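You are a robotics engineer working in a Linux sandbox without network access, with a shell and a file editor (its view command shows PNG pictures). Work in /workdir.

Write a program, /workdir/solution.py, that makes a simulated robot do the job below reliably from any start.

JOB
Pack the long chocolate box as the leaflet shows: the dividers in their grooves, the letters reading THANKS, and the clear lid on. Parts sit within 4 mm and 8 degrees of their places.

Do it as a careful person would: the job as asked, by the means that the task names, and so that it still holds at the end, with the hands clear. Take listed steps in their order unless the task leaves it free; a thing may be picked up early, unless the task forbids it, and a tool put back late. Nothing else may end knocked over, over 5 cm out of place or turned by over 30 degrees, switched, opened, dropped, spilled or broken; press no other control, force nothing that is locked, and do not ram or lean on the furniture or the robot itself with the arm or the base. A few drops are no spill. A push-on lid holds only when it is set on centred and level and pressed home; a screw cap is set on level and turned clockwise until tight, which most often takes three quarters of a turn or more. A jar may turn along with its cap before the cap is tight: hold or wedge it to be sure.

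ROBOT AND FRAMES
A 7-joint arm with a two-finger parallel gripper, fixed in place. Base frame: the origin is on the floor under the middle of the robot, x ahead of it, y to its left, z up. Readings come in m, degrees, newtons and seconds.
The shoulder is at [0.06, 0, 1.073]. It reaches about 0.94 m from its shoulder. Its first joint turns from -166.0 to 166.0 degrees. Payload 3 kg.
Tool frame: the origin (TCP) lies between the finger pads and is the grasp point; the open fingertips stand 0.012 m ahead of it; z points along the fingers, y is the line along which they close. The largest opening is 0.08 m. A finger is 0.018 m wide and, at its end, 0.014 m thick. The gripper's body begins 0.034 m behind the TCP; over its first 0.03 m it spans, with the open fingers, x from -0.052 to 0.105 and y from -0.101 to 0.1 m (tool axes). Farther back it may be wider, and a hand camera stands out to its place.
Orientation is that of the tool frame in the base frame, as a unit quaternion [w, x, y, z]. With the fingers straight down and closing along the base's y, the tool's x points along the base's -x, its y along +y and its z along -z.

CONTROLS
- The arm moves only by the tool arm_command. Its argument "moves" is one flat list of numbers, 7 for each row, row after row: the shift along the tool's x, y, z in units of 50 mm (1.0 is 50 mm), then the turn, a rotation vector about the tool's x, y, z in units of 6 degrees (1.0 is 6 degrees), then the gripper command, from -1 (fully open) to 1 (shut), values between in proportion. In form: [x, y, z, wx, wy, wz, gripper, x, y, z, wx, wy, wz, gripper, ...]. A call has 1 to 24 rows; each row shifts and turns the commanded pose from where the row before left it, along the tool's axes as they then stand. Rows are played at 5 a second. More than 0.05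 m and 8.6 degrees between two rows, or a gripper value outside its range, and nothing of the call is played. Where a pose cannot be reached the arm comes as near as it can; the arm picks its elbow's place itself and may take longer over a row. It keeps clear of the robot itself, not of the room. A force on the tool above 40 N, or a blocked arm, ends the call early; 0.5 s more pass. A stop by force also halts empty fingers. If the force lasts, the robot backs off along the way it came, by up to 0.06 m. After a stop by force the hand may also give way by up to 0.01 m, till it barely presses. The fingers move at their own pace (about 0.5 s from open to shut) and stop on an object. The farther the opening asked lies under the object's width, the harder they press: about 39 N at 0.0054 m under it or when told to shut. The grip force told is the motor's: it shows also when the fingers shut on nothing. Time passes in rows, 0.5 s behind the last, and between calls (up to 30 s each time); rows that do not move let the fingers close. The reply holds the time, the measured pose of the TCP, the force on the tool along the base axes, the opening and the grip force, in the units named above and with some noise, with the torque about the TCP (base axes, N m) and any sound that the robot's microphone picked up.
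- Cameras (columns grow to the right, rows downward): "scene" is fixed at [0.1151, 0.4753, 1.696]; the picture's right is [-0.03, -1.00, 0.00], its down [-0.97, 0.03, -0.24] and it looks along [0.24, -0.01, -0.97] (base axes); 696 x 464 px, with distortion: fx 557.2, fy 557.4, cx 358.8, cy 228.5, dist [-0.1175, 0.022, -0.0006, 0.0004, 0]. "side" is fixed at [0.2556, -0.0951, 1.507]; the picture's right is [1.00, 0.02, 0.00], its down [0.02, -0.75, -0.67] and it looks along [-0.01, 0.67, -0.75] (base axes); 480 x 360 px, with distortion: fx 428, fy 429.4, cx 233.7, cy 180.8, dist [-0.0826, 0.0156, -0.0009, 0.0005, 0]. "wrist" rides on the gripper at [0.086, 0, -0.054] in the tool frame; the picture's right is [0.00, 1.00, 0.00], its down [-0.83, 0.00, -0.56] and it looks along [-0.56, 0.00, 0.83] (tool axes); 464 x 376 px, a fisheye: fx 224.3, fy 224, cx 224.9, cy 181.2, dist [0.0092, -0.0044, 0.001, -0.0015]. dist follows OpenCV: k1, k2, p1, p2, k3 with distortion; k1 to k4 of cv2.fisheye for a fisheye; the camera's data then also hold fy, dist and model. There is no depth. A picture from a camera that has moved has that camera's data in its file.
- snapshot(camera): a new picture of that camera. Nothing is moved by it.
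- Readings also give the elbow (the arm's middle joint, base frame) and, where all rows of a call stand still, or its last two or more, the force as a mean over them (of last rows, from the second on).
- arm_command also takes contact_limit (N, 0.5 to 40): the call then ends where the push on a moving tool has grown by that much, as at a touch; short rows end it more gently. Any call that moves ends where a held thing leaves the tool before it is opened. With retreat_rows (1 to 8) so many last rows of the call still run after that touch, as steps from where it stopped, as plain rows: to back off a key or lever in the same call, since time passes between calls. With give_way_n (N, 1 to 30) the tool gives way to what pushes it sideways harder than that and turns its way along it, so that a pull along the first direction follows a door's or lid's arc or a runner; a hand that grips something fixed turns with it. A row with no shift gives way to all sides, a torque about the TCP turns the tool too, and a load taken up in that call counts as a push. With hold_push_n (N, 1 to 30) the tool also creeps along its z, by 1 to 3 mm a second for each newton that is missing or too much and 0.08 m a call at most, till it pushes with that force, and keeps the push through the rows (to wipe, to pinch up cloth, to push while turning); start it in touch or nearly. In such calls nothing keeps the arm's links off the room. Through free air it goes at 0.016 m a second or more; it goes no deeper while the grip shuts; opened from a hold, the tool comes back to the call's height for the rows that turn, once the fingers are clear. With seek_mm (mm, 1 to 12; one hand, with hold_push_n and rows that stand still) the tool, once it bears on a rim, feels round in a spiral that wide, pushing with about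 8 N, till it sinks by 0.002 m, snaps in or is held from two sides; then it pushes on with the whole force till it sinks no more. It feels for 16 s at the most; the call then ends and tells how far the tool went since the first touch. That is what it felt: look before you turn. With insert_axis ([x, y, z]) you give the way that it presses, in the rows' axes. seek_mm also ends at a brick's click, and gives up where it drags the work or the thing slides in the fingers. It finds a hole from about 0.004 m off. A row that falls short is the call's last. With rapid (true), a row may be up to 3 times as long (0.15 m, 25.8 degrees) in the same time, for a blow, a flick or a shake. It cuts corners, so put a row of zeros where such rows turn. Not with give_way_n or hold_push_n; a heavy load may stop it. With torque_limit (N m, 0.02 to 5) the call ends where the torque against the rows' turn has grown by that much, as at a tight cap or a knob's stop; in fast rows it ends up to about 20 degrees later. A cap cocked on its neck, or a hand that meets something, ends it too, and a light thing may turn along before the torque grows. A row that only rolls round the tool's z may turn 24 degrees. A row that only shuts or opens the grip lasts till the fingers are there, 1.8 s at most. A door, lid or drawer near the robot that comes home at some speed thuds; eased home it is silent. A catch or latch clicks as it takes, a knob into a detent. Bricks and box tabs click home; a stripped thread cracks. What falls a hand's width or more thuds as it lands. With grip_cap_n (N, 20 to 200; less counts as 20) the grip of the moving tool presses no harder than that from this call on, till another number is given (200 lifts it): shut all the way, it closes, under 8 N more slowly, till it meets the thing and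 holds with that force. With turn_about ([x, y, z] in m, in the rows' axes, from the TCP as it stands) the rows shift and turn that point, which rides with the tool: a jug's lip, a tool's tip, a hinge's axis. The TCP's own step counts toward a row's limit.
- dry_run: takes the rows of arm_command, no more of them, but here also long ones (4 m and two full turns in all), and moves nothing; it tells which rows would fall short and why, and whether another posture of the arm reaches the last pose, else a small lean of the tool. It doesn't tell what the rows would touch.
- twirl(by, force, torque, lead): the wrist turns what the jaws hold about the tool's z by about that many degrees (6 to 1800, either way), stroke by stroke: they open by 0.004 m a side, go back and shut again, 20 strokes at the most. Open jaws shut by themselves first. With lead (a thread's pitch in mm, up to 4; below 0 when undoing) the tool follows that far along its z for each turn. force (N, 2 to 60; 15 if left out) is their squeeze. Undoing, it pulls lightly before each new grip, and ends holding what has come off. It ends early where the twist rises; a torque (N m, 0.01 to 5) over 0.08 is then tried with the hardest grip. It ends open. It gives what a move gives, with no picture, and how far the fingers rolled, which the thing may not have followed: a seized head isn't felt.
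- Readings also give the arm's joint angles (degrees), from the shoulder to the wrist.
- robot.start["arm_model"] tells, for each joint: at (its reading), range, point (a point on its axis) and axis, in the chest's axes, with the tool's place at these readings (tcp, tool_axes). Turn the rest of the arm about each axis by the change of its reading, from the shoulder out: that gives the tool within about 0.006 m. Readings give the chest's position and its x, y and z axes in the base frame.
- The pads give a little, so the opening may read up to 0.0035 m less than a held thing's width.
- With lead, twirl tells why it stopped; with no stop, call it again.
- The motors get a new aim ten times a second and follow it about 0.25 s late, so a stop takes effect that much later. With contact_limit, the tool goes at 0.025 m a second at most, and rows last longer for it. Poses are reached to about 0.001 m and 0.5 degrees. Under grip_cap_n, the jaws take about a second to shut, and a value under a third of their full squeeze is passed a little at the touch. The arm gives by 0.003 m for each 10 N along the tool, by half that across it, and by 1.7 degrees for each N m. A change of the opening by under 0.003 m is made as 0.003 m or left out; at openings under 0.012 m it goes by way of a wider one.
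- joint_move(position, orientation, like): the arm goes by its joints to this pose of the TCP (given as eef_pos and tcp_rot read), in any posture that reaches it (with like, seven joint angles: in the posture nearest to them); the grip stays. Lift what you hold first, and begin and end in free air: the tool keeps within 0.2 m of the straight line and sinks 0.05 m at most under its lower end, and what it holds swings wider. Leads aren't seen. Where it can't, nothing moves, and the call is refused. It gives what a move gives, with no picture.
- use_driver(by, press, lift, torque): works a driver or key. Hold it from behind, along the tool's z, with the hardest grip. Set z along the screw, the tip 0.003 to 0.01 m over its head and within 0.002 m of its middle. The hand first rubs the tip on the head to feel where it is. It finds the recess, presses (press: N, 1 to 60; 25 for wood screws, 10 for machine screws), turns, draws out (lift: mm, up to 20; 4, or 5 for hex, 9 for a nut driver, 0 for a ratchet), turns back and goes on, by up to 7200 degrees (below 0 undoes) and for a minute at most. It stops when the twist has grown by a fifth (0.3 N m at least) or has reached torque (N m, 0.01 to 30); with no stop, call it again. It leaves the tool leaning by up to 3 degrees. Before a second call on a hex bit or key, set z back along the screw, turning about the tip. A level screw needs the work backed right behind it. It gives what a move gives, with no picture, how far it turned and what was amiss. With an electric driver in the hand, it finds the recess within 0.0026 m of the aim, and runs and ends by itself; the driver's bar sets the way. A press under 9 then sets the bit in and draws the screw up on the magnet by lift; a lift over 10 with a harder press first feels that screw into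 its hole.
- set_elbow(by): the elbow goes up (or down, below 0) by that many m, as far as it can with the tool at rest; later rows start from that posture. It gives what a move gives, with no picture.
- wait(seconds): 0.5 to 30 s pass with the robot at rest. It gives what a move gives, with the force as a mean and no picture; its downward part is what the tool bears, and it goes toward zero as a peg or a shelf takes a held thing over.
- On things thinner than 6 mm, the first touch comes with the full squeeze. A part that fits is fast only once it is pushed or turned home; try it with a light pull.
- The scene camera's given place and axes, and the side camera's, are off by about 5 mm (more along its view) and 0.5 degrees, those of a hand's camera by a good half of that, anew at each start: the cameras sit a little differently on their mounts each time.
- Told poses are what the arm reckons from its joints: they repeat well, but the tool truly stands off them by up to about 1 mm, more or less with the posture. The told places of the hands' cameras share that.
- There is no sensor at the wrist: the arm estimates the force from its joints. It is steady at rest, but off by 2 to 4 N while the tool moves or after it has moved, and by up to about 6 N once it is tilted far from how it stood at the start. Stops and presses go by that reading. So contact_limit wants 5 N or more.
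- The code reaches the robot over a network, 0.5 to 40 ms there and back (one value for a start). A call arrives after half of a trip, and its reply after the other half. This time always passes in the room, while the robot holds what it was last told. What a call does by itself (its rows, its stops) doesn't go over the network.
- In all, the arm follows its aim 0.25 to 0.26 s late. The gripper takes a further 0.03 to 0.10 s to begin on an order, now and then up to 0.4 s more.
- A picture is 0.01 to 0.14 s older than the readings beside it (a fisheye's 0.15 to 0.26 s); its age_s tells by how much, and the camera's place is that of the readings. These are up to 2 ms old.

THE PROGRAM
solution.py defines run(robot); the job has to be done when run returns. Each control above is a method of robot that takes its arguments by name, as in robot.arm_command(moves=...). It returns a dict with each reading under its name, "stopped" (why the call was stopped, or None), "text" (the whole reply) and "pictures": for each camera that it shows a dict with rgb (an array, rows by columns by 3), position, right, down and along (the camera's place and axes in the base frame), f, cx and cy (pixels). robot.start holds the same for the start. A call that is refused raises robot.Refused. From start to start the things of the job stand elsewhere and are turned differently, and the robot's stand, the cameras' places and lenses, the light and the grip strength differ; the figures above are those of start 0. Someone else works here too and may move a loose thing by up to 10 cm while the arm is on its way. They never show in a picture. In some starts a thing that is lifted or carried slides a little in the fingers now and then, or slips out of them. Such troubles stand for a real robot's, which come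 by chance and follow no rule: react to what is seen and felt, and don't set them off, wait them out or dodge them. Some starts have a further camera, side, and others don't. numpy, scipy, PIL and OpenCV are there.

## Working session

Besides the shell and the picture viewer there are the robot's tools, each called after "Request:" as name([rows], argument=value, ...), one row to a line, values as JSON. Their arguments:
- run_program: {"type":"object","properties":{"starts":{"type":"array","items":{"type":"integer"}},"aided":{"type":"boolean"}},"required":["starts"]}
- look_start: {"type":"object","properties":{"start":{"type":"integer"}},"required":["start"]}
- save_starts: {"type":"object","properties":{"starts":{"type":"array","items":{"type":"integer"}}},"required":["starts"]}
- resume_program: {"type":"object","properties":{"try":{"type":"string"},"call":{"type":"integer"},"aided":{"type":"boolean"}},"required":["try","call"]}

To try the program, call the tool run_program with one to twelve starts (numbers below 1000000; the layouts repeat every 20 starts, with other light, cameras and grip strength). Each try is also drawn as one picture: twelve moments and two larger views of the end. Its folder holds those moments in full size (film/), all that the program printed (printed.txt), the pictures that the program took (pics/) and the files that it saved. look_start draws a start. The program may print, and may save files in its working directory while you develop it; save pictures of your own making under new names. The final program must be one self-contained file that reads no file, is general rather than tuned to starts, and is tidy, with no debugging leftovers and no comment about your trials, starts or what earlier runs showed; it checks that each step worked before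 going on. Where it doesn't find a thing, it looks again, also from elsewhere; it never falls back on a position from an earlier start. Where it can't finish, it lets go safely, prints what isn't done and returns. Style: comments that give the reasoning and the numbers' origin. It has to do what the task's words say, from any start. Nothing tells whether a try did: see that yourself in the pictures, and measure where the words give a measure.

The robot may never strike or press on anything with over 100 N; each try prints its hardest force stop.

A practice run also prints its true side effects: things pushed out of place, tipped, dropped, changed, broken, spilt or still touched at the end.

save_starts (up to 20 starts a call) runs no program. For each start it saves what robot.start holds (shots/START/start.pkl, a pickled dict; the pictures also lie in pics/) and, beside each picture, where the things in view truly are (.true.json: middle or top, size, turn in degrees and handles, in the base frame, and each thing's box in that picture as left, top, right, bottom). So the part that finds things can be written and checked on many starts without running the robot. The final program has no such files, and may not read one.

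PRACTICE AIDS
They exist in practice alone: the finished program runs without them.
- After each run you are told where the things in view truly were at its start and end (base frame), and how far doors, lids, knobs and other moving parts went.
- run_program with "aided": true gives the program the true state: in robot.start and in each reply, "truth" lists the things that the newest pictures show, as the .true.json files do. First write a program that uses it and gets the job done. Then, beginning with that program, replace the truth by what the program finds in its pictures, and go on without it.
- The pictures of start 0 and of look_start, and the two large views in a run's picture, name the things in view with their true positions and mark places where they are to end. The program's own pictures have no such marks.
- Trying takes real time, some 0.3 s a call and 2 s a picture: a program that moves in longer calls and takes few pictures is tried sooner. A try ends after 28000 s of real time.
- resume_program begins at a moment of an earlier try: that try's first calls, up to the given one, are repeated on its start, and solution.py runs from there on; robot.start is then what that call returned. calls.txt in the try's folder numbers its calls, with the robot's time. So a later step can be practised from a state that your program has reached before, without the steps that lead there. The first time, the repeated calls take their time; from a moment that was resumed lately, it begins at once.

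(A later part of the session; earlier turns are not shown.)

```bash
cd /workdir && cat src/h_pack.py
```

```text
# ------------------------------------------------------------------------------------------ job

TOUCH = 9               # N; less than 8 is mistaken for a contact when the arm changes direction
PRESS = 2.5             # mm; the arm gives by that much for some 6 N


def wiggle(first, last, swings):
    """Steps from one to another, each put off the straight way by a swing (x, y)."""
    return np.linspace(first, last, len(swings)) + np.pad(swings, ((0, 0), (0, 4)))


# The parts have less play than the arm and the camera together can be off by. So each is tipped,
# one corner goes in first with room to spare, and nudges its wall while the part is levelled: that
# leaves all the play to the other side. Where that doesn't help, the part is wiggled as it passes
# the rim, 14 mm over the floor; the lagging arm makes about two thirds of each swing.
# Given are the first corner and the steps of its way, as shifts from its place and turns about itself.
WAYS_IN = dict(
    # 0.5 mm of play to each wall, and 1 mm to each side of a groove. The nudge goes on while the
    # second end passes the rim, faster than the arm's jitter, so that the touch is never lost.
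    divider=((-CARD[0], 0, -CARD[2]),
             [(1.5, 0, 18, 0, -12, 0),
              *wiggle((1.5, 0, 15.5, 0, -12, 0), (1.5, 0, 11.5, 0, -12, 0), [(0, y) for y in (2, -2, 2, -2, 1)]),
              (1.5, 0, 10, 0, -12, 0), (-0.8, 0, 10, 0, -10, 0), (-4.3, 0, 10, 0, -2.5, 0), (-4.3, 0, 8, 0, -1, 0),
              (-4, 0, 1, 0, 0, 0)]),
    # 1.75 mm to each divider, whose top is 26 mm up, and 1.5 mm to each wall.
    letter=((-LETTER[0], 0, -LETTER[2]),
            [(1.5, 0, 30, 0, -10, 0), (1.5, 0, 23, 0, -10, 0), (-1.2, 0, 22.5, 0, -9, 0), (-1.2, 0, 21.5, 0, 0, 0),
             *wiggle((0, 0, 15.5, 0, 0, 0), (0, 0, 12, 0, 0, 0), [(-1, 1.6), (-1, -1.6), (1, -1.6), (1, 1.6)] * 2),
             (0, 0, 10, 0, 0, 0), (0, 0, 1, 0, 0, 0)]),
    # About 1 mm all round the walls; it is levelled first across the box and then along it.
    lid=(-LID, [(-1.8, -1.8, 18, 6, -3, 0), (-1.8, -1.8, 11, 6, -3, 0), (1.5, 1.5, 10.8, 6, -3, 0),
                (1.5, 1.5, 10.5, 0, -3, 0), (1.5, 0.8, 10, 0, 0, 0), (0.5, 0.3, 6, 0, 0, 0), (0.5, 0.3, 0, 0, 0, 0)]))
ENDS = (0, 180)         # which end goes in first: that away from the camera, or that towards it


def way_in(kind, place, grip, end):
    """The tool's poses on the way into a place."""
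    corner, steps = WAYS_IN[kind]
    tool = place @ inv(grip)
    pivot = nearest_way(place, tool) @ turn(z=end) @ shift(*corner)
    return [pivot @ step(numbers) @ inv(pivot) @ tool for numbers in steps]


def from_above(top, depth, pitch=0):
    """The tool's pose in a part's frame, closing along its y, with the fingertips reaching `depth`
    below its top."""
    tips = 12 * np.cos(np.radians(pitch)) + 9 * abs(np.sin(np.radians(pitch)))
    return shift(z=top - depth + tips) @ DOWN @ turn(y=pitch)


# The hand is tipped where it has to reach far or keep clear of something.
CARD_HOLDS = [from_above(CARD[2], 15, pitch) for pitch in (0, 10, -10, 20, -15)]
FLIPS = (turn(), turn(x=180), turn(y=180), turn(z=180))     # a divider looks the same after each


def letter_moves(where):
    """Ways to shift a letter: how unwelcome each is, the hold, and the hand's pitch on letting go.
    One that lies on its side or face is tipped over its edge. Else it is only carried off; in a
    tight spot by its corners, by its very top, or with the hand aslant."""
    faces = (turn(), turn(x=180), turn(x=90), turn(x=-90), turn(y=90), turn(y=-90))
    resting = max(faces, key=lambda face: (where @ face)[2, 2])
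    top, propped = np.abs(resting[:3, 2]) @ LETTER, tilt_of(where @ resting)
    for spin in range(0, 360, 90) if propped < 20 else ():
        frame = resting @ turn(z=spin)
        side = frame[2, 0]          # 1 where the strokes face the camera
        if side > 0.9 or tilt_of(where) > 135:
            yield from ((0, frame @ from_above(top, 18, pitch), last) for pitch, last in ((-18, 45), (-10, 48)))
        elif side < -0.9:
            yield from ((1, frame @ from_above(top, 18, pitch), last) for pitch, last in ((45, -18), (38, -20)))
    level, top = inv(where) @ levelled(where @ resting), np.abs(where[2, :3]) @ LETTER
    for spin, depth, pitch, roll in product(range(0, 360, 15), (top + 1, 12, 7), (0, 10, -10, 17, -17, -23, 30, 40), (0, 15, -15)):
        hold = level @ turn(z=spin) @ from_above(top, depth, pitch) @ turn(x=roll)
        twist = np.degrees(np.arccos(min(np.abs(hold[:3, 1]).max(), 1)))        # between the pads and its faces
        if depth > 7 or twist < 20:
            yield 2 + abs(pitch) + abs(roll) + 2.5 * twist + (top + 1 - depth) + 100 * (depth == 7), hold, pitch


def span(name, hold):
    """A part's width between the pads."""
    return 2 * np.abs(hold[:3, 1]) @ half_size(name)


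def effort(pick, put):
    """Less is better: little turning of the wrist, well away from its stops."""
    a, b = polar(pick)[3], polar(put)[3]
    return abs(a - b) + abs(a - 230) / 2 + abs(b - 230) / 2


def in_place(where, place):
    """Whether a part sits within the 4 mm and 8 degrees that the job allows."""
    miss = six_of(inv(place) @ where)
    return np.linalg.norm(miss[:3]) < 4 and np.linalg.norm(miss[3:]) < 8


class Packer(Workplace):
    """The steps of the job. Each may be begun again after a trouble, with or without its part in hand."""

    def __init__(self, robot):
        super().__init__(robot)
        self.hold = None            # how the last part was taken
        self.origin = None          # and where from
        self.jolted = False         # whether it has since been pushed against something
        self.rack_home = None       # once the rack has been drawn away: the hold, and where it stood
        self.covered = False        # whether the lid has been put on
        self.doubts = set()         # the parts that were put in, but did not show in their places

    # -- taking and putting

    def can_put(self, kind, place, grip, opening, *gone, ends=ENDS):
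        ways = (way_in(kind, place, grip, end) for end in ends)
        return any(all(self.feasible(way[i], opening, 'box', *gone) for i in (0, 2, -1)) for way in ways)

    def plan_hold(self, kind, name, part, holds, openings, places):
        """Of the holds (tool poses in the part's frame) and their mirror images, the first with
        which the part can be both taken and put into one of the places; or None."""
        for hold in holds:
            plans = [(effort(part @ way, place @ way), way) for way in (hold, turn(z=180) @ hold)
                     if self.feasible(part @ way, openings[0], name)
                     for place in places if self.can_put(kind, place, inv(way), openings[1], name)]
            if plans:
                return min(plans, key=lambda plan: plan[0])[1]
        return None

    def pick(self, name, part, hold, stride=5):
        """Come down over a part and take it."""
        tool = part @ hold
        self.arm.move(hover(tool), raised(tool, 24))
        if not self.arm.move(tool, stride=stride, touch=TOUCH) and distance(self.arm.tool, tool) > 2:
            self.lift()
            raise Trouble(f'the fingers met something on the way to the {name}')
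        self.take(name, part, hold)

    def take(self, name, part, hold):
        """Shut the fingers; they have to stop on the part's width, less the 3.5 mm that the pads may
        give. A part that is taken by its corners may turn till its faces meet the pads."""
        arm, opening = self.arm, self.arm.opening
        least = 2 * half_size(name)[np.abs(hold[:3, 1]) > 0.45].min()
        arm.set_opening(0)
        if not max(least - 3.5, EMPTY) < arm.width < span(name, hold) + 1.5:
            self.release(opening)
            raise Trouble(f'the fingers did not get the {name}')
        # The pads bring the part to their middle and square to themselves.
        planned, measured = inv(hold), inv(arm.tool) @ part
        self.held, self.grip = name, shift(*(measured - planned)[:3, 3] * (1, 0, 1)) @ planned
        self.hold, self.origin, self.jolted = hold, part, False
        self.parts.pop(name, None)

    def lift(self):
        self.arm.move(hover(self.arm.tool), stride=15)

    def release(self, opening):
        self.arm.set_opening(opening)
        self.held = None
        self.lift()

    def lower(self, wheres):
        """Carry the held part to the first of these poses that there is a way to, the last bit
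        gently and only till it touches; returns that pose."""
        for where in wheres:
            tool = where @ inv(self.grip)
            with suppress(NoWay):
                self.go([hover(tool)])
                self.arm.move(raised(tool, 14))
                self.arm.move(tool, stride=3, touch=TOUCH)
                return where
        raise NoWay(f'there is no free way to set the {self.held} down')

    def set_down(self, wheres, opening):
        self.parts[self.held] = self.lower(wheres)
        self.release(opening)

    def check_grip(self, view, x=1.2, z=2.5):
        """Measure the held part again, given how far it may have slid along the pads in x and z.
        Unless it is jolted, it only slides down. Returns whether it showed clearly."""
        view, guess = copy.copy(view), view.tool @ self.grip
        sigma = (x, 0.5, z, 0.2, 0.7, 0.4)
        view.hand = [] if self.held == 'divider' else view.hand[:len(hand_blocks(0))]
        if self.held == 'lid':
            where, share = fit_lid(view, guess, sigma)
        elif self.held == 'divider':    # its one corner can't tell a turn from a slide
            where, share = fit_held_card(view, guess, np.multiply(sigma, (0.5, 1, 1, 1, 0, 1)))
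        else:                           # from one guess alone, a stroke may be taken for its neighbour
            sigma = np.multiply(sigma, (1, 1, 1, 1, 4, 1) if self.jolted else (0.25, 1, 1, 1, 0.5, 1))
            where, share = max((fit(letter_model(self.held), [view], raised(guess, -slide), sigma) for slide in (0, 4, 8)),
                               key=lambda result: result[1])
        if share < (0.8 if self.held == 'divider' else 0.55):
            return False
        self.grip = inv(view.tool) @ where
        return True

    def insert(self, kind, place_in, either_way, opening, ends=ENDS):
        """Put the held part into its place, which `place_in` gives for a pose of the box, and let go."""
        arm, place = self.arm, place_in(self.parts['box'])
        ways = [way for way in both_ways(place)[:1 + either_way] if self.can_put(kind, way, self.grip, opening)]
        if not ways:
            raise Trouble(f'the place for the {self.held} is out of reach')
        place = min(ways, key=lambda way: effort(arm.tool, way @ inv(self.grip)))
        for aside in (0, 25, -25):      # another background may show the held part better
            view = self.look_over(place @ inv(self.grip), aside)
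            place = nearest_way(place_in(self.refit('box', view)), place)
            if self.check_grip(view):
                break
        end = next((end for end in ends if self.can_put(kind, place, self.grip, opening, ends=[end])
                    and arm.accepts(way_in(kind, place, self.grip, end))), None)
        if end is None:
            raise Trouble(f'the arm cannot tip the {self.held} into its place')
        over = way_in(kind, place, self.grip, end)[0]
        arm.move(raised(over, max(CARRY_HEIGHT - over[2, 3], 10)), raised(over, 10))
        arm.move(raised(over, 2))
        # From here the box is seen as the part was, so that the errors of the camera's mount cancel.
        place = nearest_way(place_in(self.refit('box', self.look())), place)
        way = way_in(kind, place, self.grip, end)
        if kind == 'letter':        # the fingertips have to stay over the rim
            tips = apply(way[-1], finger_points(opening))[:, 2].min() - self.parts['box'][2, 3]
            way[-1] = raised(way[-1], max(RIM + 1 - tips, 0))
        if not arm.move(*way, stride=2, touch=TOUCH) and distance(arm.tool, way[-1]) > 2.5:
            self.jolted = True
            self.lift()
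            raise Trouble(f'the {self.held} did not go in')
        self.release(opening)
        # The box has gone along with the nudge.
        self.parts['box'] = levelled(shift(*(way[-1] @ self.grip - place)[:2, 3]) @ self.parts['box'])

    def shows(self, model, place_in, least):
        """Whether the part that was just let go shows in its place, from one side or the other."""
        tool = self.arm.tool
        for aside in (35, -35):
            view = self.look_over(raised(tool, -20), aside)
            box = self.refit('box', view)
            where, share = fit(model, [view], place_in(box), (1.2, 1.2, 1.2, 2, 2, 1.5), BOX.at(box), 5)
            if share > least and in_place(where, place_in(box)):
                return True
        return False

    def needs_redoing(self, label, shown):
        """A part that doesn't show in its place is put in anew, but only once: the doubt may be the camera's."""
        redo = not shown and label not in self.doubts
        (self.doubts.discard if shown else self.doubts.add)(label)
        return redo

    def take_out(self, name, place):
        """Take the last part out again, as it was let go. The step then has to begin anew."""
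        origin, self.parts[name] = self.origin, place
        hold = min((shift(z=2) @ way @ self.hold for way in both_ways(np.eye(4))),
                   key=lambda hold: effort(self.arm.tool, place @ hold))
        self.go([hover(place @ hold)])
        self.pick(name, place, hold)
        self.origin = origin
        self.lift()
        raise Trouble(f'the {name} did not show in its place')

    # -- sliding

    def plan_slide(self, name, half, holds, opening, serves):
        """For the rack or the lid: a hold, and the shortest free way over the table to a pose that serves."""
        self.survey()
        start = self.parts[name]
        vacated = self.table.chart.covered(start, half[0] + 15, half[1] + 15)
        others, shell = self.others(name), Block(-half, half).surface(10)
        holds = [hold for hold in holds if self.feasible(start @ hold, opening, name)]
        steps = [0, 15, -15, 30, -30, 45, -45, 60, -60, 80, -80, 110, -110, 150, -150]
        changes = [(x, y, angle) for x in steps for y in steps for angle in (0, 12, -12, 24, -24)]
        for change in sorted(changes, key=lambda change: np.hypot(*change[:2]) + abs(change[2]))[1:] if holds else ():
            way = [start @ flat(*np.multiply(change, share)) for share in (0.25, 0.5, 0.75, 1)]
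            # It has to serve even if the part stays a little behind.
            if (all(block.gap(apply(at, shell)).min() > 4 for at in way for block in others)
                    and serves(start @ flat(*np.multiply(change, 0.8))) and serves(way[-1])
                    and all(self.table.bare_share(at, *half[:2], vacated) > 0.95 for at in way)):
< truncated lines 270-352 >
...min(), :2], heading_of(card @ turn(z=90)) - 90, corners[:, 2].min())
        upright = foot @ turn(x=-lean) @ inv(foot) @ card
        top = apply(upright, SIGNS * CARD)[:, 2].max()
        opening = 16 + 2 * (top - foot[2, 3]) * abs(card[2, 1])
        for depth, pitch, along, spin in product((13, 9, 6), (0, 15, -15, 30), (0, 10, -10), (0, 180)):
            tool = flat(*upright[:2, 3], heading_of(foot) + spin) @ shift(along) @ from_above(top, depth, pitch)
            if (abs(lean) < 40 and top - depth < corners[:, 2].max() - 4
                    and all(self.feasible(tool, width, 'divider') for width in (opening, 2))):
                return upright, inv(upright) @ tool, opening
        return None

    def edge_holds(self, card):
        """The free holds from edge to edge, with a corner of the fingertips near the card's rim. With
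        each comes a turn of the card's frame that has x between the fingers and z towards that rim."""
        for flip in [flip @ quarter for quarter in (turn(), turn(y=90)) for flip in FLIPS]:
            frame, rim = card @ flip, np.abs(flip[:3, 2]) @ CARD
            hinge, rise = frame[:3, 0], frame[2, 2]
            if abs(hinge[2]) > 0.5 or rise < -0.15:
                continue
            ahead = np.cross(hinge, (0, 0, 1)) / np.hypot(*hinge[:2])
            axes = np.column_stack([ahead, hinge, np.cross(ahead, hinge)])
            width = 2 * np.abs(flip[:3, 0]) @ CARD
            pitches = (25, -15, 35, -22, 10, 2, -2)
            for pitch, inset in (*product(pitches, (8, 4)), *product(pitches, (15, 22))):
                # Where the card lies flat, the corner comes right down on what it lies on.
                for depth in (1.5,) if rise < 0.15 else (4, 1.5):
                    corner = raised(pose(apply(frame, (0, 0, rim - inset)), axes), -depth)
                    tool = corner @ DOWN @ turn(y=pitch) @ shift(9 * np.sign(pitch), 0, -12)
                    if all(self.feasible(raised(tool, 2.6), width + more, 'divider') for more in (12, 0)):
                        yield flip, inv(card) @ tool
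                        break

    def resting_poses(self, stage, near):
        """Where to let go of a divider: upright (0), leaning on the side of the rack (1) or flat (2)."""
        if stage == 1:      # between two frames, and at 27 degrees: a steeper one slides off
            for side, along in product((90, -90), (18, -18, 54, -54)):
                edge = self.parts['rack'] @ turn(z=side) @ shift(along, PLATE[0], 2 * PLATE[2] + 1.5)
                if self.table.bare_share(edge @ shift(y=22), 20, 8) > 0.7:
                    yield edge @ turn(x=63) @ shift(0, CARD[1], -8.5)
        else:
            for spot, spin in product(self.free_spots('divider', near), range(0, 360, 30)):
                yield flat(*spot, azimuth(spot) + spin, 6 if stage else CARD[2] + 0.5) @ turn(x=45 * stage)

    def plan_by_edges(self, card, stage):
        """This near the table the hand can tip by some 70 degrees: too little to stand a lying divider
        up at once. A hold and a pose of that stage, from which it can go on to the next; or None."""
        holds = [(flip, hold) for flip, hold in self.edge_holds(card) if stage == 2 or abs(flip[0, 0]) > 0.5]
        for rest in self.resting_poses(stage, card[:2, 3]) if holds else ():
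            plans = ((hold, way @ inv(flip)) for way in both_ways(rest) for flip, hold in holds)
            plan = next(((hold, goal) for hold, goal in plans
                         if tilt_of(goal @ hold @ DOWN) < 55 and self.feasible(goal @ hold, 50, 'divider')), None)
            if plan and (stage == 0 or self.plan_by_edges(raised(plan[1], -5 * (stage == 2)), stage - 1)):
                return plan
        return None

    def fetch_fallen_divider(self):
        """Only a divider that lies too flat to be taken by its faces is taken by its edges."""
        for _ in range(5):
            self.arm.set_opening(80)
            card = self.measure_divider(self.origin)
            plan = self.plan_by_faces(card)
            if plan:
                upright, hold, opening = plan
                self.arm.set_opening(opening)
                self.go([hover(upright @ hold)])
                self.pick('divider', upright, hold)
                self.jolted = True
                self.lift()
                return
            plan = next(filter(None, (self.plan_by_edges(card, stage) for stage in range(3))), None)
            if plan is None:
                raise Trouble('there is no way to take the fallen divider')
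            hold, goal = plan
            self.arm.set_opening(span('divider', hold) + 12)
            self.go([hover(card @ hold)])
            self.pick('divider', card, hold, stride=0.6)    # slowly, since the fingertips will touch
            self.lift()
            self.set_down([goal], span('divider', hold) + 12)
        raise Trouble('the fallen divider could not be stood up')

    def place_divider(self, index):
        place_in = partial(groove, index=index)
        if index not in self.grooves:
            if 'divider' in self.parts:
                self.fetch_fallen_divider()
            elif not self.held:
                self.fetch_divider(index)
            if self.jolted:
                self.regrip_divider(index)
            # With the ends taking turns, one nudge makes up for the other.
            self.insert('divider', place_in, True, 14, ENDS[::-1] if index % 2 else ENDS)
            self.grooves.add(index)
        if self.needs_redoing(f'divider {index + 1}', self.shows(SEATED_CARD, place_in, 0.6)):
            self.grooves.remove(index)
            self.take_out('divider', place_in(self.parts['box']))

    # -- letters

    def plan_letter(self, letter, where):
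        """A hold across the letter's height, so that the fingers come down over the box's walls and
        not on the dividers; or None."""
        if tilt_of(where) > 40:
            return None
        places = both_ways(cell(self.parts['box'], letter))[:1 + (letter in TWO_WAY)]
        holds = [from_above(LETTER[2], 11, pitch) for pitch in (0, 10, -10, 20, -20)]
        return self.plan_hold('letter', letter, where, holds, (42, 38), places)

    def free_spots(self, name, near):
        """Bare places on the table to put a part down, the nearest first."""
        spots = self.table.open_spots(45)
        points = np.column_stack([spots, np.full(len(spots), 5)])
        spots = spots[np.min([block.gap(points) for block in self.others(name)], 0) > 50]
        radius = np.linalg.norm(spots - SHOULDER[:2], axis=1)
        picked = []
        for spot in spots[np.argsort(np.linalg.norm(spots - near, axis=1) + 2 * np.abs(radius - 480).clip(120))]:
            if all(np.linalg.norm(spot - other) > 55 for other in picked):
                picked.append(spot)
        return picked[:14]

    def letter_drops(self, letter, hold, pitch, spin, spots):
        """Poses to let go of a letter in, with the hand at that pitch and as near that spin as may be.
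        If the letter is upright then, it has to be able to go on into the box."""
        for spot, heading in product(spots, sorted(range(100, 380, 30), key=lambda heading: abs(heading - spin))):
            drop = flat(*spot, azimuth(spot) + heading) @ DOWN @ turn(y=pitch) @ pose(axes=hold[:3, :3].T)
            drop = raised(drop, 0.7 - foot_of(drop))
            if self.feasible(drop @ hold, 54, letter) and (tilt_of(drop) > 45 or self.plan_letter(
                    letter, flat(*spot, heading_of(drop), LETTER[2])) is not None):
                yield drop

    def plan_shift(self, letter, where):
        """For a letter that can't go straight into the box: a hold, and some poses to let go of it in."""
        spots = self.free_spots(letter, where[:2, 3])
        for _, hold, pitch in sorted(letter_moves(where), key=lambda move: move[0]):
            if all(self.feasible(where @ hold, span(letter, hold) + more, letter) for more in (12, -4)):
                drops = list(islice(self.letter_drops(letter, hold, pitch, polar(where @ hold)[3], spots), 20))
                if drops:
                    return hold, drops
        raise Trouble(f'there is no way to take the {letter}')

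    def take_letter(self, letter, where, read, hold):
        self.arm.set_opening(span(letter, hold) + 12)
        view, aloft = self.look_over(where @ hold), self.aloft(where)
        if aloft:
            view.be_picky(letter)
        sigma = np.where(np.abs(where[2, :3]) > 0.7, 0.3, 1.5)      # it can't have moved up or down
        seen, share = fit(letter_model(letter, read), [view], where, (*sigma, *(0.6 / sigma)),
                          self.blocks('box', 'rack', 'leaflet'), 6)
        if share < (0.3 if aloft else 0.5):
            raise Missing(letter)
        self.pick(letter, seen, hold)
        self.jolted = tilt_of(seen) % 90 > 5        # a propped letter's tilt is only roughly known
        self.lift()

    def fetch_letter(self, letter):
        for _ in range(5):
            self.arm.set_opening(80)
            where, read = self.measure_letter(letter)
            hold = self.plan_letter(letter, where) if read and not self.aloft(where) else None
            if hold is not None:
                self.take_letter(letter, where, read, hold)
                return
            hold, drops = self.plan_shift(letter, where)
            self.take_letter(letter, where, read, hold)
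            self.set_down(drops, 54)
        raise Trouble(f'the {letter} could not be turned up')

    def place_letter(self, letter):
        place_in = partial(cell, letter=letter)
        if letter not in self.cells:
            if not self.held:
                self.fetch_letter(letter)
            self.insert('letter', place_in, letter in TWO_WAY, 38)
            self.cells.add(letter)
        if self.needs_redoing(f'the letter {letter}', self.shows(Model(stroke_edges(letter)), place_in, 0.7)):
            self.cells.remove(letter)
            self.take_out(letter, place_in(self.parts['box']))

    # -- lid

    def plan_lid(self, lid):
        holds = [from_above(LID[2], 16, pitch) for pitch in (0, 10, -10)]
        return self.plan_hold('lid', 'lid', lid, holds, (60, 62), both_ways(lid_seat(self.parts['box'])))

    def fetch_lid(self):
        if self.plan_lid(self.parts['lid']) is None:
            self.slide_lid()
        hold = self.plan_lid(self.parts['lid'])
        self.arm.set_opening(60)
        lid = self.refit('lid', self.look_over(self.parts['lid'] @ hold))
        self.pick('lid', lid, hold)
        self.lift()

    def place_lid(self):
        if not self.covered:
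            if not self.held:
                self.fetch_lid()
            self.insert('lid', lid_seat, True, 62)
            self.covered = True
        if self.needs_redoing('the lid', self.closed()):
            self.covered = False
            self.take_out('lid', lid_seat(self.parts['box']))

    def closed(self):
        """Whether the lid shows in its place, with the word under it. The box's walls can't be
        made out through the lid, so the letters tell where the box is."""
        box = self.parts['box']
        for back in (60, 30):
            view = self.look_from(box @ flat(0, 0, spin, 115) @ shift(-back) @ DOWN for spin in (90, -90, 0, 180))
            offsets = []
            for letter in WORD:
                where, share = fit(Model(stroke_edges(letter)), [view], cell(box, letter), (2, 2, 1, 1, 1, 2), reach=6)
                if share > 0.7:
                    offsets.append((where - cell(box, letter))[:3, 3])
            if len(offsets) > 3:        # glare or the ribbon may hide one or two
                seat = lid_seat(shift(*np.mean(offsets, 0)[:2]) @ box)
                lid, share = fit_lid(view, seat, (2, 2, 2, 1, 1, 1))
                if share > 0.5 and in_place(lid, seat):
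                    return True
        return False

    # -- the whole

    def put_back(self):
        """Set the held part down where it came from or, failing that, on what is right under it."""
        opening = span(self.held, self.hold) + 12
        try:
            self.set_down([raised(self.origin, 1)], opening)
        except NoWay:
            self.arm.move(raised(self.arm.tool, 15 - self.arm.tool[2, 3]), stride=3, touch=TOUCH)
            self.parts[self.held] = levelled(self.arm.tool @ self.grip)
            self.release(opening)

    def recover(self, trouble):
        """Find out how things stand after a trouble."""
        name = self.held
        if isinstance(trouble, Missing):
            self.search(trouble.name)
        elif name and isinstance(trouble, Slipped):
            self.parts[name] = flat(*self.arm.tool[:2, 3], heading_of(self.arm.tool @ self.grip), half_size(name)[2])
            self.release(self.arm.width + 60)
            if name != 'divider':
                self.search(name)
        elif name == 'divider' and span(name, self.hold) < 2 * CARD[2] - 5:
            self.jolted = True      # held by its faces, it can be taken anew without being let go
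        elif name:
            self.put_back()

    def attempt(self, action, *arguments):
        """Begin a step again after each trouble, a few times; returns whether it was done."""
        last = None
        for _ in range(7):
            try:
                if last:
                    self.recover(last)
                action(*arguments)
                return True
            except Trouble as trouble:
                print(f'Trouble: {trouble}.')
                last = trouble
        self.let_go()
        return False

    def let_go(self):
        with suppress(Trouble):
            if self.held and self.arm.width > EMPTY:
                self.put_back()
        with suppress(Trouble):
            self.release(min(self.arm.width + 12, 80))

    def pack(self):
        """Each stage has to be complete before the next; returns what is not done."""
        if not self.attempt(self.survey):
            return ['anything, since the parts were not found']
        divided = all(self.attempt(self.place_divider, index) for index in range(5))
        undone = [f'divider {i + 1}' for i in range(5) if i not in self.grooves]
        if self.rack_home and not self.attempt(self.slide_rack, *self.rack_home):
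            undone.append('the rack back where it stood')
        # A letter that is hemmed in by others gets a second turn.
        for letter in 2 * WORD if divided else ():
            if letter not in self.cells:
                self.attempt(self.place_letter, letter)
        undone += [f'the letter {letter}' for letter in WORD if letter not in self.cells]
        if len(self.cells) < len(WORD) or not self.attempt(self.place_lid):
            undone.append('the lid')
        return undone + [f'the check of {label}' for label in sorted(self.doubts)]


def run(robot):
    undone = Packer(robot).pack()
    print(f'Not done: {", ".join(undone)}.' if undone else 'The box is packed.')
```

```bash
cd /workdir && sed -n 252,356p src/h_pack.py; cat ed.py; cat dev/log.py; cat tr.sh; cat rp.py
```

```text
    # -- sliding

    def plan_slide(self, name, half, holds, opening, serves):
        """For the rack or the lid: a hold, and the shortest free way over the table to a pose that serves."""
        self.survey()
        start = self.parts[name]
        vacated = self.table.chart.covered(start, half[0] + 15, half[1] + 15)
        others, shell = self.others(name), Block(-half, half).surface(10)
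        holds = [hold for hold in holds if self.feasible(start @ hold, opening, name)]
        steps = [0, 15, -15, 30, -30, 45, -45, 60, -60, 80, -80, 110, -110, 150, -150]
        changes = [(x, y, angle) for x in steps for y in steps for angle in (0, 12, -12, 24, -24)]
        for change in sorted(changes, key=lambda change: np.hypot(*change[:2]) + abs(change[2]))[1:] if holds else ():
            way = [start @ flat(*np.multiply(change, share)) for share in (0.25, 0.5, 0.75, 1)]
            # It has to serve even if the part stays a little behind.
            if (all(block.gap(apply(at, shell)).min() > 4 for at in way for block in others)
                    and serves(start @ flat(*np.multiply(change, 0.8))) and serves(way[-1])
                    and all(self.table.bare_share(at, *half[:2], vacated) > 0.95 for at in way)):
                for hold in holds:
                    if all(self.feasible(at @ hold, opening, name) for at in way):
                        return hold, way
        raise Trouble(f'there is no room to slide the {name}')

    def slide_rack(self, hold, goal):
        """Take the rack by its plate and draw it over the table."""
        self.arm.set_opening(74)
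        rack = self.refit('rack', self.look_over(self.parts['rack'] @ hold))
        self.pick('rack', rack, hold)
        try:
            self.arm.move(raised(flat(*goal[:2, 3], heading_of(goal), rack[2, 3]) @ hold, 0.5), stride=4, touch=TOUCH)
        finally:
            self.parts['rack'] = levelled(self.arm.tool @ self.grip)
            self.release(74)

    def slide_lid(self):
        """Draw the lid out from under the leaflet, with the fingertips on its top."""
        presses = [turn(z=spin) @ from_above(LID[2], PRESS, pitch) for pitch in (0, -8) for spin in (90, -90)]
        press, way = self.plan_slide('lid', LID, presses, 50, lambda lid: self.plan_lid(lid) is not None)
        self.arm.set_opening(50)
        lid = self.refit('lid', self.look_over(self.parts['lid'] @ press))
        self.arm.move(hover(lid @ press), raised(lid @ press, 10))
        self.arm.move(raised(lid @ press, PRESS + 2), stride=3)
        self.arm.move(lid @ press, stride=0.6)          # the lid is hard, so it is met slowly
        self.arm.move(*(flat(*at[:2, 3], heading_of(at), lid[2, 3]) @ press for at in way), stride=4)
        self.parts['lid'] = way[-1]
        self.lift()

    # -- dividers

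    def plan_divider(self, rack, source, index):
        places = both_ways(groove(self.parts['box'], index))
        return self.plan_hold('divider', 'rack', slot(rack, source), CARD_HOLDS, (14, 14), places)

    def fetch_divider(self, index):
        """Take the nearest divider; if it is too far off or under the leaflet, draw the rack nearer."""
        source = min(self.slots, key=lambda i: polar(slot(self.parts['rack'], i))[0])
        if self.plan_divider(self.parts['rack'], source, index) is None:
            holds = [flat(0, y, spin) @ from_above(2 * PLATE[2], 7) for y in (0, 45, -45, 75, -75) for spin in (90, -90)]
            hold, way = self.plan_slide('rack', PLATE, holds, 74, lambda rack: all(
                self.plan_divider(rack, i, index) is not None for i in self.slots))
            self.rack_home = self.rack_home or (hold, self.parts['rack'])
            self.slide_rack(hold, way[-1])
        hold = self.plan_divider(self.parts['rack'], source, index)
        if hold is None:
            raise Trouble('no divider is in reach')
        self.arm.set_opening(14)
        rack = self.refit('rack', self.look_over(slot(self.parts['rack'], source) @ hold))
        self.pick('divider', slot(rack, source), hold)
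        self.slots.remove(source)
        self.lift()

    def regrip_divider(self, index):
        """Let the divider drop onto its long edge on the table, between loosened fingers, and take
        it anew. That tells how deep it sits between them, and a picture tells the rest."""
        arm, places = self.arm, both_ways(groove(self.parts['box'], index))
        hold = max(CARD_HOLDS, key=lambda hold: any(self.can_put('divider', place, inv(hold), 14) for place in places))
        self.grip = max((self.grip @ flip for flip in FLIPS), key=lambda grip: np.trace((grip @ hold)[:3, :3]))
        card = arm.tool @ self.grip
        heading = heading_of(card @ turn(z=90)) - 90 - azimuth(card[:3, 3])
        # From a corner it falls onto the long edge, as long as that rises by less than 56 degrees.
        for slope, spot, angle in product((0, 20, -20, 40, -40), self.free_spots('divider', card[:2, 3]), (0, 40, -40, 80, -80)):
            stand = flat(*spot, azimuth(spot) + heading + angle, CARD[2])
            drop = stand @ turn(y=slope)
            drop = raised(drop, 2 - apply(drop, SIGNS * CARD)[:, 2].min())
            if self.feasible(drop @ inv(self.grip), 14) and self.feasible(stand @ hold, 14):
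                break
        else:
            raise Trouble('there is no room to stand the divider')
        self.lower([drop])
        arm.set_opening(7)
        arm.move(stand @ hold, stride=3, touch=TOUCH)
        self.take('divider', stand, hold)
        arm.move(raised(arm.tool, 20), stride=15)
        self.check_grip(self.look(), x=6, z=0.3)

    def plan_by_faces(self, card):
        """For a fallen divider that stands or leans steeply: the upright pose that the closing fingers
        bring it to, the hold and their opening; or None."""
        lean = np.degrees(np.arctan2(card[2, 1], np.hypot(*card[:2, 1])))
        corners = apply(card, SIGNS * CARD * (1, 0, 1))
        foot = flat(*corners[corners[:, 2].argmin(), :2], heading_of(card @ turn(z=90)) - 90, corners[:, 2].min())
        upright = foot @ turn(x=-lean) @ inv(foot) @ card
        top = apply(upright, SIGNS * CARD)[:, 2].max()
        opening = 16 + 2 * (top - foot[2, 3]) * abs(card[2, 1])
        for depth, pitch, along, spin in product((13, 9, 6), (0, 15, -15, 30), (0, 10, -10), (0, 180)):
def sub(f,a,b):
    f='/workdir/'+f; s=open(f).read(); assert s.count(a)==1,(f,a,s.count(a)); open(f,'w').write(s.replace(a,b))
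def cut(f,a,b,new=''):
    f='/workdir/'+f; s=open(f).read(); assert s.count(a)==1,(f,a,s.count(a)); i=s.index(a); j=s.index(b,i+1) if b else len(s); open(f,'w').write(s[:i]+new+s[j:])
import pickle as _pk, traceback as _tb, copy as _cp
_LOG=[]; _N=[0]; _CALL=[0]
_look=Workplace.look
def _lk(self,*a,**k):
    v=_look(self,*a,**k); _N[0]+=1; v.number=_N[0]; v.opening=self.arm.width; v.gain=np.median(v.rgb[100:250,100:350].reshape(-1,3)/np.maximum(v.picture['rgb'][100:250,100:350].reshape(-1,3),1),0); return v
Workplace.look=_lk
_mv=Arm.move
def _move(self,*g,**k):
    try: return _mv(self,*g,**k)
    finally:
        with open('trace.txt','a') as o: o.write(f"      miss {six_of(inv(g[-1])@self.tool).round(1)}\n")
Arm.move=_move
_fit=fit
def fit(model,views,guess,sigma,blocks=(),reach=8):
    vs=[(v.number,v.opening,v.mount.copy(),v.gain) for v in views]
    r=_fit(model,views,guess,sigma,blocks,reach)
    _LOG.append(dict(model=dict(model.__dict__,blocks=[(b.frame,b.half) for b in model.blocks]),views=vs,guess=guess,sigma=sigma,blocks=[(b.frame,b.half) for b in blocks],reach=reach,out=r,caller='/'.join(f.name for f in _tb.extract_stack()[-4:-1])))
    return r
_STATE=[]
_att=Packer.attempt
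def attempt(self,action,*a):
    _STATE.append(dict(call=_CALL[0],what=(action.__name__,*a),parts=dict(self.parts),grooves=set(self.grooves),cells=set(self.cells),slots=set(self.slots),mount=self.mount,tool=self.arm.tool,bare=self.table and self.table.bare,centre=self.centre))
    return _att(self,action,*a)
Packer.attempt=attempt
_run=run
class _R:
    def __init__(s,r): s._r=r; s.start=r.start; s.Refused=r.Refused
    def __getattr__(s,n):
        def f(**k):
            r=getattr(s._r,n)(**k); _CALL[0]+=1
            with open('trace.txt','a') as o:
                o.write(f"{_CALL[0]} pic{_N[0]+(n=='snapshot')} {n} {'/'.join(f.name for f in _tb.extract_stack()[7:-1] if f.name not in ('attempt','_move','play','_lk','look','<genexpr>'))} rows={len(k.get('moves',[]))//7} t={r.get('time_s')} p={r.get('eef_pos')} f={r.get('force')} w={r.get('grip_width')} J5={(r.get('joint angles') or [0]*7)[4:6]} {r.get('stopped') or ''} {r['text'][:200] if r.get('would fall short') else ''} {r.get('sound') or r.get('sounds') or ''}\n")
            return r
        return f
def run(robot):
    np.set_printoptions(suppress=True,linewidth=200)
    open('trace.txt','w').close()
    try: _run(_R(robot))
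    finally: _pk.dump(_LOG,open('fits.pkl','wb')); _pk.dump(_STATE,open('state.pkl','wb'))
#!/bin/bash
# tr.sh run first last
grep -v dry_run /workdir/runs/$1/trace.txt | paste -sd' ' | sed 's/ \([0-9]* pic[0-9]\)/\n\1/g' | sed 's/arm_command //; s/  */ /g; s/rows=0 t=None.*//; s/place_[a-z]*\///; s/: the force on the tool changed by as much as was asked[^m]*mm[^m]*/ TOUCH /; s/look_over\/look_from/lo/; s/\/move//' | awk -v a=$2 -v b=$3 '$1>=a && $1<=b' | cut -c1-220
from lib_dev import *
import main as M
from main import *
np.set_printoptions(suppress=True,linewidth=200)
class Run:
    def __init__(s,d):
        s.d=glob.glob(f'/workdir/runs/{d}*')[0]; s.P=pics(s.d); f=glob.glob(s.d+'/**/fits.pkl',recursive=True); s.F=pickle.load(open(f[0],'rb')) if f else []
    def view(s,t):
        v=View(s.P[t[0]],t[1],t[2],t[3]); v.number=t[0]; return v
    def get(s,i):
        f=s.F[i]; B=lambda l:[Block(-h,h,fr) for fr,h in l]
        m=Model.__new__(Model); m.__dict__.update(f['model']); m.blocks=B(m.blocks)
        return m,[s.view(t) for t in f['views']],f['guess'],f['sigma'],B(f['blocks']),f['reach']
    def list(s,a=0,b=None):
        for i,f in list(enumerate(s.F))[a:b]: print(i,f['caller'],[t[0] for t in f['views']],len(f['model']['points']),round(f['out'][1],2),six_of(inv(f['guess'])@f['out'][0]).round(1),'z',f['out'][0][2,3].round(1))
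def overlay(m,v,W,blocks=(),k=3,pad=25,size=None):
    im=up(v.rgb.clip(0,255).astype(np.uint8),k).copy()
    i,px,n,sl=edge_profiles(m,v,W,blocks,2)
    if len(i):
        off,f=nearest_edges(sl,2)
        for p,o,ok in zip(px,off,f): cv2.circle(im,(int((p[0]+.5)*k*16-8),int((p[1]+.5)*k*16-8)),20,(0,255,0) if ok and abs(o)<.9 else (255,0,0),-1,cv2.LINE_AA,4)
    else: px=v.project(W[None,:3,3])
    if size:
        c=((px.min(0)+px.max(0))/2*k).astype(int); im=cv2.copyMakeBorder(im,size[1],size[1],size[0],size[0],0); im=im[c[1]+size[1]//2:c[1]+size[1]*3//2,c[0]+size[0]//2:c[0]+size[0]*3//2].copy()
    cv2.putText(im,str(getattr(v,'number','')),(4,16),0,.55,(255,255,0),1)
    return im
def shows(r,idx,k=2.5,size=(800,500),cols=2):
    ims=[]
    for i in idx:
        m,vs,g,s,b,_=r.get(i); ims.append(overlay(m,vs[-1],r.F[i]['out'][0],b,k,size=size))
    save('a.png',grid(ims,cols))
class FakeArm:
    opening=80
def packer(parts,**k):
    p=Packer.__new__(Packer); p.arm=FakeArm(); p.parts=Parts(parts); p.grooves=set(); p.cells=set(); p.slots=set(range(5)); p.held=p.grip=p.table=None; p.__dict__.update(k); return p
def state(d,i):
    s=pickle.load(open(glob.glob(f'/workdir/runs/{d}*')[0]+'/state.pkl','rb'))
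    if i is None: return [(k,x['call'],x['what']) for k,x in enumerate(s)]
    s=dict(s[i]); p=packer(s.pop('parts'),**s); p.arm.tool=s['tool']; p.table=table_of(s['bare'],s['centre']); return p
def table_of(bare,centre):
    if bare is None: return None
    t=Table.__new__(Table); t.chart=Chart([],centre); t.bare=bare; t.sides=ConvexHull(t.chart.xy[bare]).equations; return t
```

```bash
cd /workdir && cat src/a_geometry.py src/d_survey.py
```

```text
"""Pack the chocolate box: five dividers, the letters THANKS, the clear lid.

Everything is measured with the wrist camera. A survey from above finds the parts by colour; close
up, models of their edges are fitted to the pictures. The box is measured again from right above
each place, in the same picture as the held part, so that the arm's own errors cancel.

Lengths are mm and angles degrees. Poses are 4 x 4 matrices in the base frame, with z counted from
the table top. The parts' sizes were measured on close pictures of them.
"""
import copy
from contextlib import suppress
from functools import lru_cache, partial
from itertools import islice, product

import cv2
import numpy as np
from scipy import ndimage
from scipy.optimize import least_squares
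from scipy.spatial import ConvexHull
from scipy.spatial.transform import Rotation


class Trouble(Exception):
    """A step did not go as planned; the message says how."""


class Slipped(Trouble):
    """The held part has left the fingers."""


class NoWay(Trouble):
    """None of the poses asked for can be got to."""


class Missing(Trouble):
    """A part is not where it was last seen."""

    def __init__(self, name):
        super().__init__(f'the {name} is not to be seen')
        self.name = name


# ---------------------------------------------------------------------------------------- poses

TABLE_HEIGHT = 720.0    # nominal; every close fit measures the height of its part again
SHOULDER = np.array([60.0, 0.0, 1073.0 - TABLE_HEIGHT])


def pose(position=(0, 0, 0), axes=np.eye(3)):
    matrix = np.eye(4)
    matrix[:3, :3], matrix[:3, 3] = axes, position
    return matrix


def shift(x=0.0, y=0.0, z=0.0):
    return pose((x, y, z))


def turn(x=0.0, y=0.0, z=0.0):
    """The turn by a rotation vector."""
    return pose(axes=cv2.Rodrigues(np.radians([x, y, z]))[0])


def step(six):
    """The pose of a shift and a rotation vector, given as six numbers."""
    return shift(*six[:3]) @ turn(*six[3:])


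def six_of(matrix):
    return np.r_[matrix[:3, 3], Rotation.from_matrix(matrix[:3, :3]).as_rotvec(degrees=True)]


def inv(matrix):
    return pose(-matrix[:3, 3] @ matrix[:3, :3], matrix[:3, :3].T)


def apply(matrix, points):
    return np.asarray(points, float) @ matrix[:3, :3].T + matrix[:3, 3]


def flat(x, y, heading, z=0.0):
    """The pose of something that stands level."""
    return shift(x, y, z) @ turn(z=heading)


def heading_of(matrix):
    return np.degrees(np.arctan2(matrix[1, 0], matrix[0, 0]))


def tilt_of(matrix):
    return np.degrees(np.arccos(np.clip(matrix[2, 2], -1, 1)))


def levelled(matrix):
    return flat(matrix[0, 3], matrix[1, 3], heading_of(matrix), matrix[2, 3])


def raised(matrix, height):
    return shift(z=height) @ matrix


def wrap(angle):
    return (angle + 180) % 360 - 180


def distance(a, b):
    return np.linalg.norm(a[:3, 3] - b[:3, 3])


def azimuth(point):
    """The direction of a point as seen from the shoulder."""
    return np.degrees(np.arctan2(point[1] - SHOULDER[1], point[0] - SHOULDER[0]))


DOWN = turn(x=180)      # turns a level frame into that of a tool that points down, same x


class Block:
    """A cuboid, given by two corners in a frame: an obstacle, or something that hides the view."""

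    def __init__(self, low, high, frame=np.eye(4)):
        low, high = np.minimum(low, high), np.maximum(low, high)
        self.frame = frame @ shift(*(low + high) / 2)
        self.half = (high - low) / 2

    def moved(self, matrix):
        return Block(-self.half, self.half, matrix @ self.frame)

    def grown(self, margin):
        return Block(-self.half - margin, self.half + margin, self.frame)

    def gap(self, points):
        """The distance of each point from the block, below 0 inside."""
        out = np.abs(apply(inv(self.frame), points)) - self.half
        return np.linalg.norm(np.maximum(out, 0), axis=-1) + np.minimum(out.max(-1), 0)

    def hides(self, points, eye):
        """Which points are hidden from the eye; those on the visible surface are not."""
        local = inv(self.frame)
        start = apply(local, points)
        ray = apply(local, eye) - start
        ray[np.abs(ray) < 1e-9] = 1e-9
        a, b = (0.4 - self.half - start) / ray, (self.half - 0.4 - start) / ray
        enter, leave = np.minimum(a, b).max(-1), np.maximum(a, b).min(-1)
        return (leave > np.maximum(enter, 0)) & (enter < 1)

    def surface(self, spacing):
        """Points all over the block's faces."""
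        lines = [np.linspace(-h, h, int(np.ceil(2 * h / spacing)) + 1) for h in self.half]
        points = np.stack(np.meshgrid(*lines), -1).reshape(-1, 3)
        return apply(self.frame, points[(np.abs(points) > self.half - 1e-6).any(1)])


def centred(x, y, bottom, top, frame=np.eye(4)):
    """A block of half sizes x and y around the z axis."""
    return Block((-x, -y, bottom), (x, y, top), frame)


# --------------------------------------------------------------------------------------- survey

def table_gain(view, centre):
    """Gains for red, green and blue that give the table top its usual colour. The table is the
    commonest colour around the middle of the work."""
    grid = np.mgrid[-250:250:5, -250:250:5, 0:1].reshape(3, 100, 100).transpose(1, 2, 0) + (*centre, 0)
    pixels, seen = view.project(grid), view.sees(grid)
    colours, hues = sample(view.rgb, pixels)[seen], sample(view.hue, pixels)[seen]
    bluish = hues[:, 1] - hues[:, 0] > np.percentile(hues[:, 1] - hues[:, 0], 80) - 0.08
    return TABLE_RGB / np.median(colours[bluish], 0)


def likeness(view, name, width):
    """How like the named colour each pixel is, from 0 to 1."""
    return np.exp(-0.5 * ((view.hue - np.float32(HUES[name])) ** 2).sum(-1) / width ** 2)


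def whiteness(view):
    return ramp(likeness(view, 'white', 0.12), 0.1, 0.5) * ramp(view.channel('light'), 100, 140)


def tableness(view):
    return ramp(likeness(view, 'table', 0.08), 0.2, 0.6) * ramp(view.channel('light'), 30, 50)


def gold_lines(view):
    yellow = view.channel('yellow')
    return ramp(cv2.GaussianBlur(yellow, (0, 0), 0.7) - cv2.medianBlur(yellow, 5), 2, 12)


def letter_colour(view, letter, darkest=30):
    """How surely a pixel is the letter's. Its glossy sides take on much of the table's colour."""
    least = 55 if letter == 'N' else 40
    return ramp(view.channel(letter), least - 10, least + 10) * ramp(view.channel('light'), darkest, 1.5 * darkest)


class Chart:
    """The table seen from straight above, put together from several views."""
    CELL, REACH = 2.5, 600

    def __init__(self, views, centre):
        self.views, self.origin = views, np.subtract(centre, self.REACH)
        line = np.arange(0, 2 * self.REACH, self.CELL)
        self.xy = np.stack(np.meshgrid(line, line), -1) + self.origin
        self.blocks, self.lookups = [], {}

    def hide(self, blocks):
        self.blocks, self.lookups = self.blocks + blocks, {}

    def lookup(self, view, height):
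        """The pixel and the weight of each cell, worked out on a coarser grid."""
        size = self.xy.shape[:2]
        coarse = cv2.resize(self.xy, None, fx=0.25, fy=0.25, interpolation=cv2.INTER_AREA)
        points = np.dstack([coarse, np.full(coarse.shape[:2], height)])
        seen = view.sees(points, self.blocks + [block.grown(4) for block in view.hand])
        # Things far out in a picture are small and seen from the side: they count less.
        weight = seen * (300 / np.linalg.norm(points - view.camera[:3, 3], axis=-1)) ** 4
        return cv2.resize(view.project(points), size), cv2.resize(weight, size)

    def layer(self, measure, height):
        """A measure of the pictures at that height, as a mean of the views that see the spot."""
        if height not in self.lookups:
            self.lookups[height] = [self.lookup(view, height) for view in self.views]
        total = sum(sample(measure(view).astype(np.float32), pixels) * weight
                    for view, (pixels, weight) in zip(self.views, self.lookups[height]))
        return (total / (sum(weight for _, weight in self.lookups[height]) + 1e-3)).astype(np.float32)

    def covered(self, where, x, y):
        """The cells under a rectangle of half sizes x and y."""
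        return (np.abs((self.xy - where[:2, 3]) @ levelled(where)[:2, :2]) < (x, y)).all(-1)

    def peaks(self, score, count, apart):
        """The cells and scores of the best places, each some mm from the better ones."""
        score, found = score.copy(), []
        for _ in range(count):
            cell = np.unravel_index(score.argmax(), score.shape)
            found.append((cell, score[cell]))
            score[np.linalg.norm(self.xy - self.xy[cell], axis=-1) < apart] = -np.inf
        return found

    def match(self, probes, span, count=3):
        """The level poses that suit a template best. A probe is (layer, weight, rectangles); the
        layer's mean over the rectangles (x0, x1, y0, y1) goes into the score with that weight."""
        size = len(self.xy)
        best, angles = np.full((size, size), -np.inf), np.zeros((size, size))
        for angle in np.arange(0, span, 3.0):
            matrix = cv2.getRotationMatrix2D((size / 2, size / 2), angle, 1)
            score = np.zeros((size, size), np.float32)
            for layer, weight, rectangles in probes:
                turned = cv2.warpAffine(layer, matrix, (size, size))
                for rectangle in rectangles:
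                    x0, x1, y0, y1 = np.round(np.divide(rectangle, self.CELL)).astype(int)
                    mean = cv2.blur(turned, (x1 - x0 + 1, y1 - y0 + 1), anchor=(0, 0))
                    score += weight / len(rectangles) * np.roll(mean, (-y0, -x0), (0, 1))
            score = cv2.warpAffine(score, matrix, (size, size), flags=cv2.WARP_INVERSE_MAP)
            angles[score > best] = angle
            best = np.maximum(best, score)
        return [flat(*self.xy[cell], angles[cell]) for cell, _ in self.peaks(best, count, 25)]

    def find(self, model, probes, least, span=180, height=0.0):
        """The best match whose edges then fit the pictures too, or None."""
        for guess in self.match(probes, span):
            where, share = fit(model, self.views, guess @ shift(z=height), (5, 5, 2, 0, 0, 2), self.blocks, 6)
            if share > least:
                return where
        return None


def block_probes(layer, x, y):
    """A template: the layer is high on a rectangle, and low along its sides and ends."""
    return [(layer, 1, [(-x, x, -y, y)]),
            (layer, -0.5, [(-x, x, y + 5, y + 12), (-x, x, -y - 12, -y - 5)]),
            (layer, -0.5, [(x + 5, x + 12, -y, y), (-x - 12, -x - 5, -y, y)])]


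def find_leaflet(chart):
    white, table = chart.layer(whiteness, 0), chart.layer(tableness, 0)
    return chart.find(LEAFLET, [(white, 1.5, [(-205, 205, 5, 30)]), (table, 0.5, [(-205, 205, -20, -5)]),
                                (white, -1, [(-205, 205, -20, -5)]),
                                (white, -0.7, [(218, 240, 0, 20), (-240, -218, 0, 20)])], 0.75, 360)


def find_box(chart, taken):
    solid = chart.layer(lambda view: 1 - np.maximum(tableness(view), whiteness(view)), 10)
    gold = chart.layer(lambda view: ramp(-view.hue[..., 1], 0.35, 0.7), 10)
    return chart.find(BOX, block_probes(solid * ~taken, 115, 29) + block_probes(0.5 * gold, 115, 29), 0.42)


def find_rack(chart, taken):
    warm = chart.layer(lambda view: ramp(view.hue[..., 0] - view.hue[..., 1], 0.1, 0.4), 10)
    return chart.find(RACK, block_probes(warm * ~taken, 30, 90), 0.55)


def find_lid(chart, taken):
    lines = chart.layer(gold_lines, 32) * ~taken
    ribbon = chart.layer(lambda view: ramp(view.channel('violet'), 20, 50), 32)
    return chart.find(LID_MODEL, [(lines, 1, [(-108, 108, 22, 25), (-108, 108, -25, -22)]),
                                  (lines, -1, [(-108, 108, -15, 15)]), (ribbon, 0.3, [(-3, 3, -22, 22)])],
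                      0.4, height=LID[2])


class Table:
    """The table top as far as it shows: the convex outline of its bare patches."""

    def __init__(self, chart):
        """Those are the blue patches larger than any tile of the floor."""
        labels, _ = ndimage.label(ndimage.binary_opening(chart.layer(tableness, 0) > 0.6, np.ones((3, 3))))
        self.chart = chart
        self.bare = (labels > 0) & (np.bincount(labels.ravel())[labels] * chart.CELL ** 2 > 80 ** 2)
        if not self.bare.any():
            raise Trouble('the table is not to be seen')
        self.sides = ConvexHull(chart.xy[self.bare]).equations

    def overhang(self, points):
        """How far points are beyond the edge, below 0 inside."""
        return (points[..., :2] @ self.sides[:, :2].T + self.sides[:, 2]).max(-1)

    def bare_share(self, where, x, y, also=False):
        """How much of a rectangle of half sizes x and y is bare, or among the cells given."""
        return (self.bare | also)[self.chart.covered(where, x, y)].mean()

    def open_spots(self, room):
        """Spots 20 mm apart with that much bare table all round."""
        clearing = ndimage.distance_transform_edt(self.bare) * self.chart.CELL
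        return self.chart.xy[::8, ::8][clearing[::8, ::8] > room]


def letter_patches(chart, letter, allowed):
    """Likely places of a letter, the best first: letter-sized patches of its colour."""
    colour = chart.layer(lambda view: letter_colour(view, letter), 22)
    inner, outer = cv2.blur(colour, (11, 11)), cv2.blur(colour, (27, 27))
    score = (inner - 1.5 * outer) * allowed
    return [chart.xy[cell] for cell, value in chart.peaks(score, 3, 40) if value > 0.15]
```

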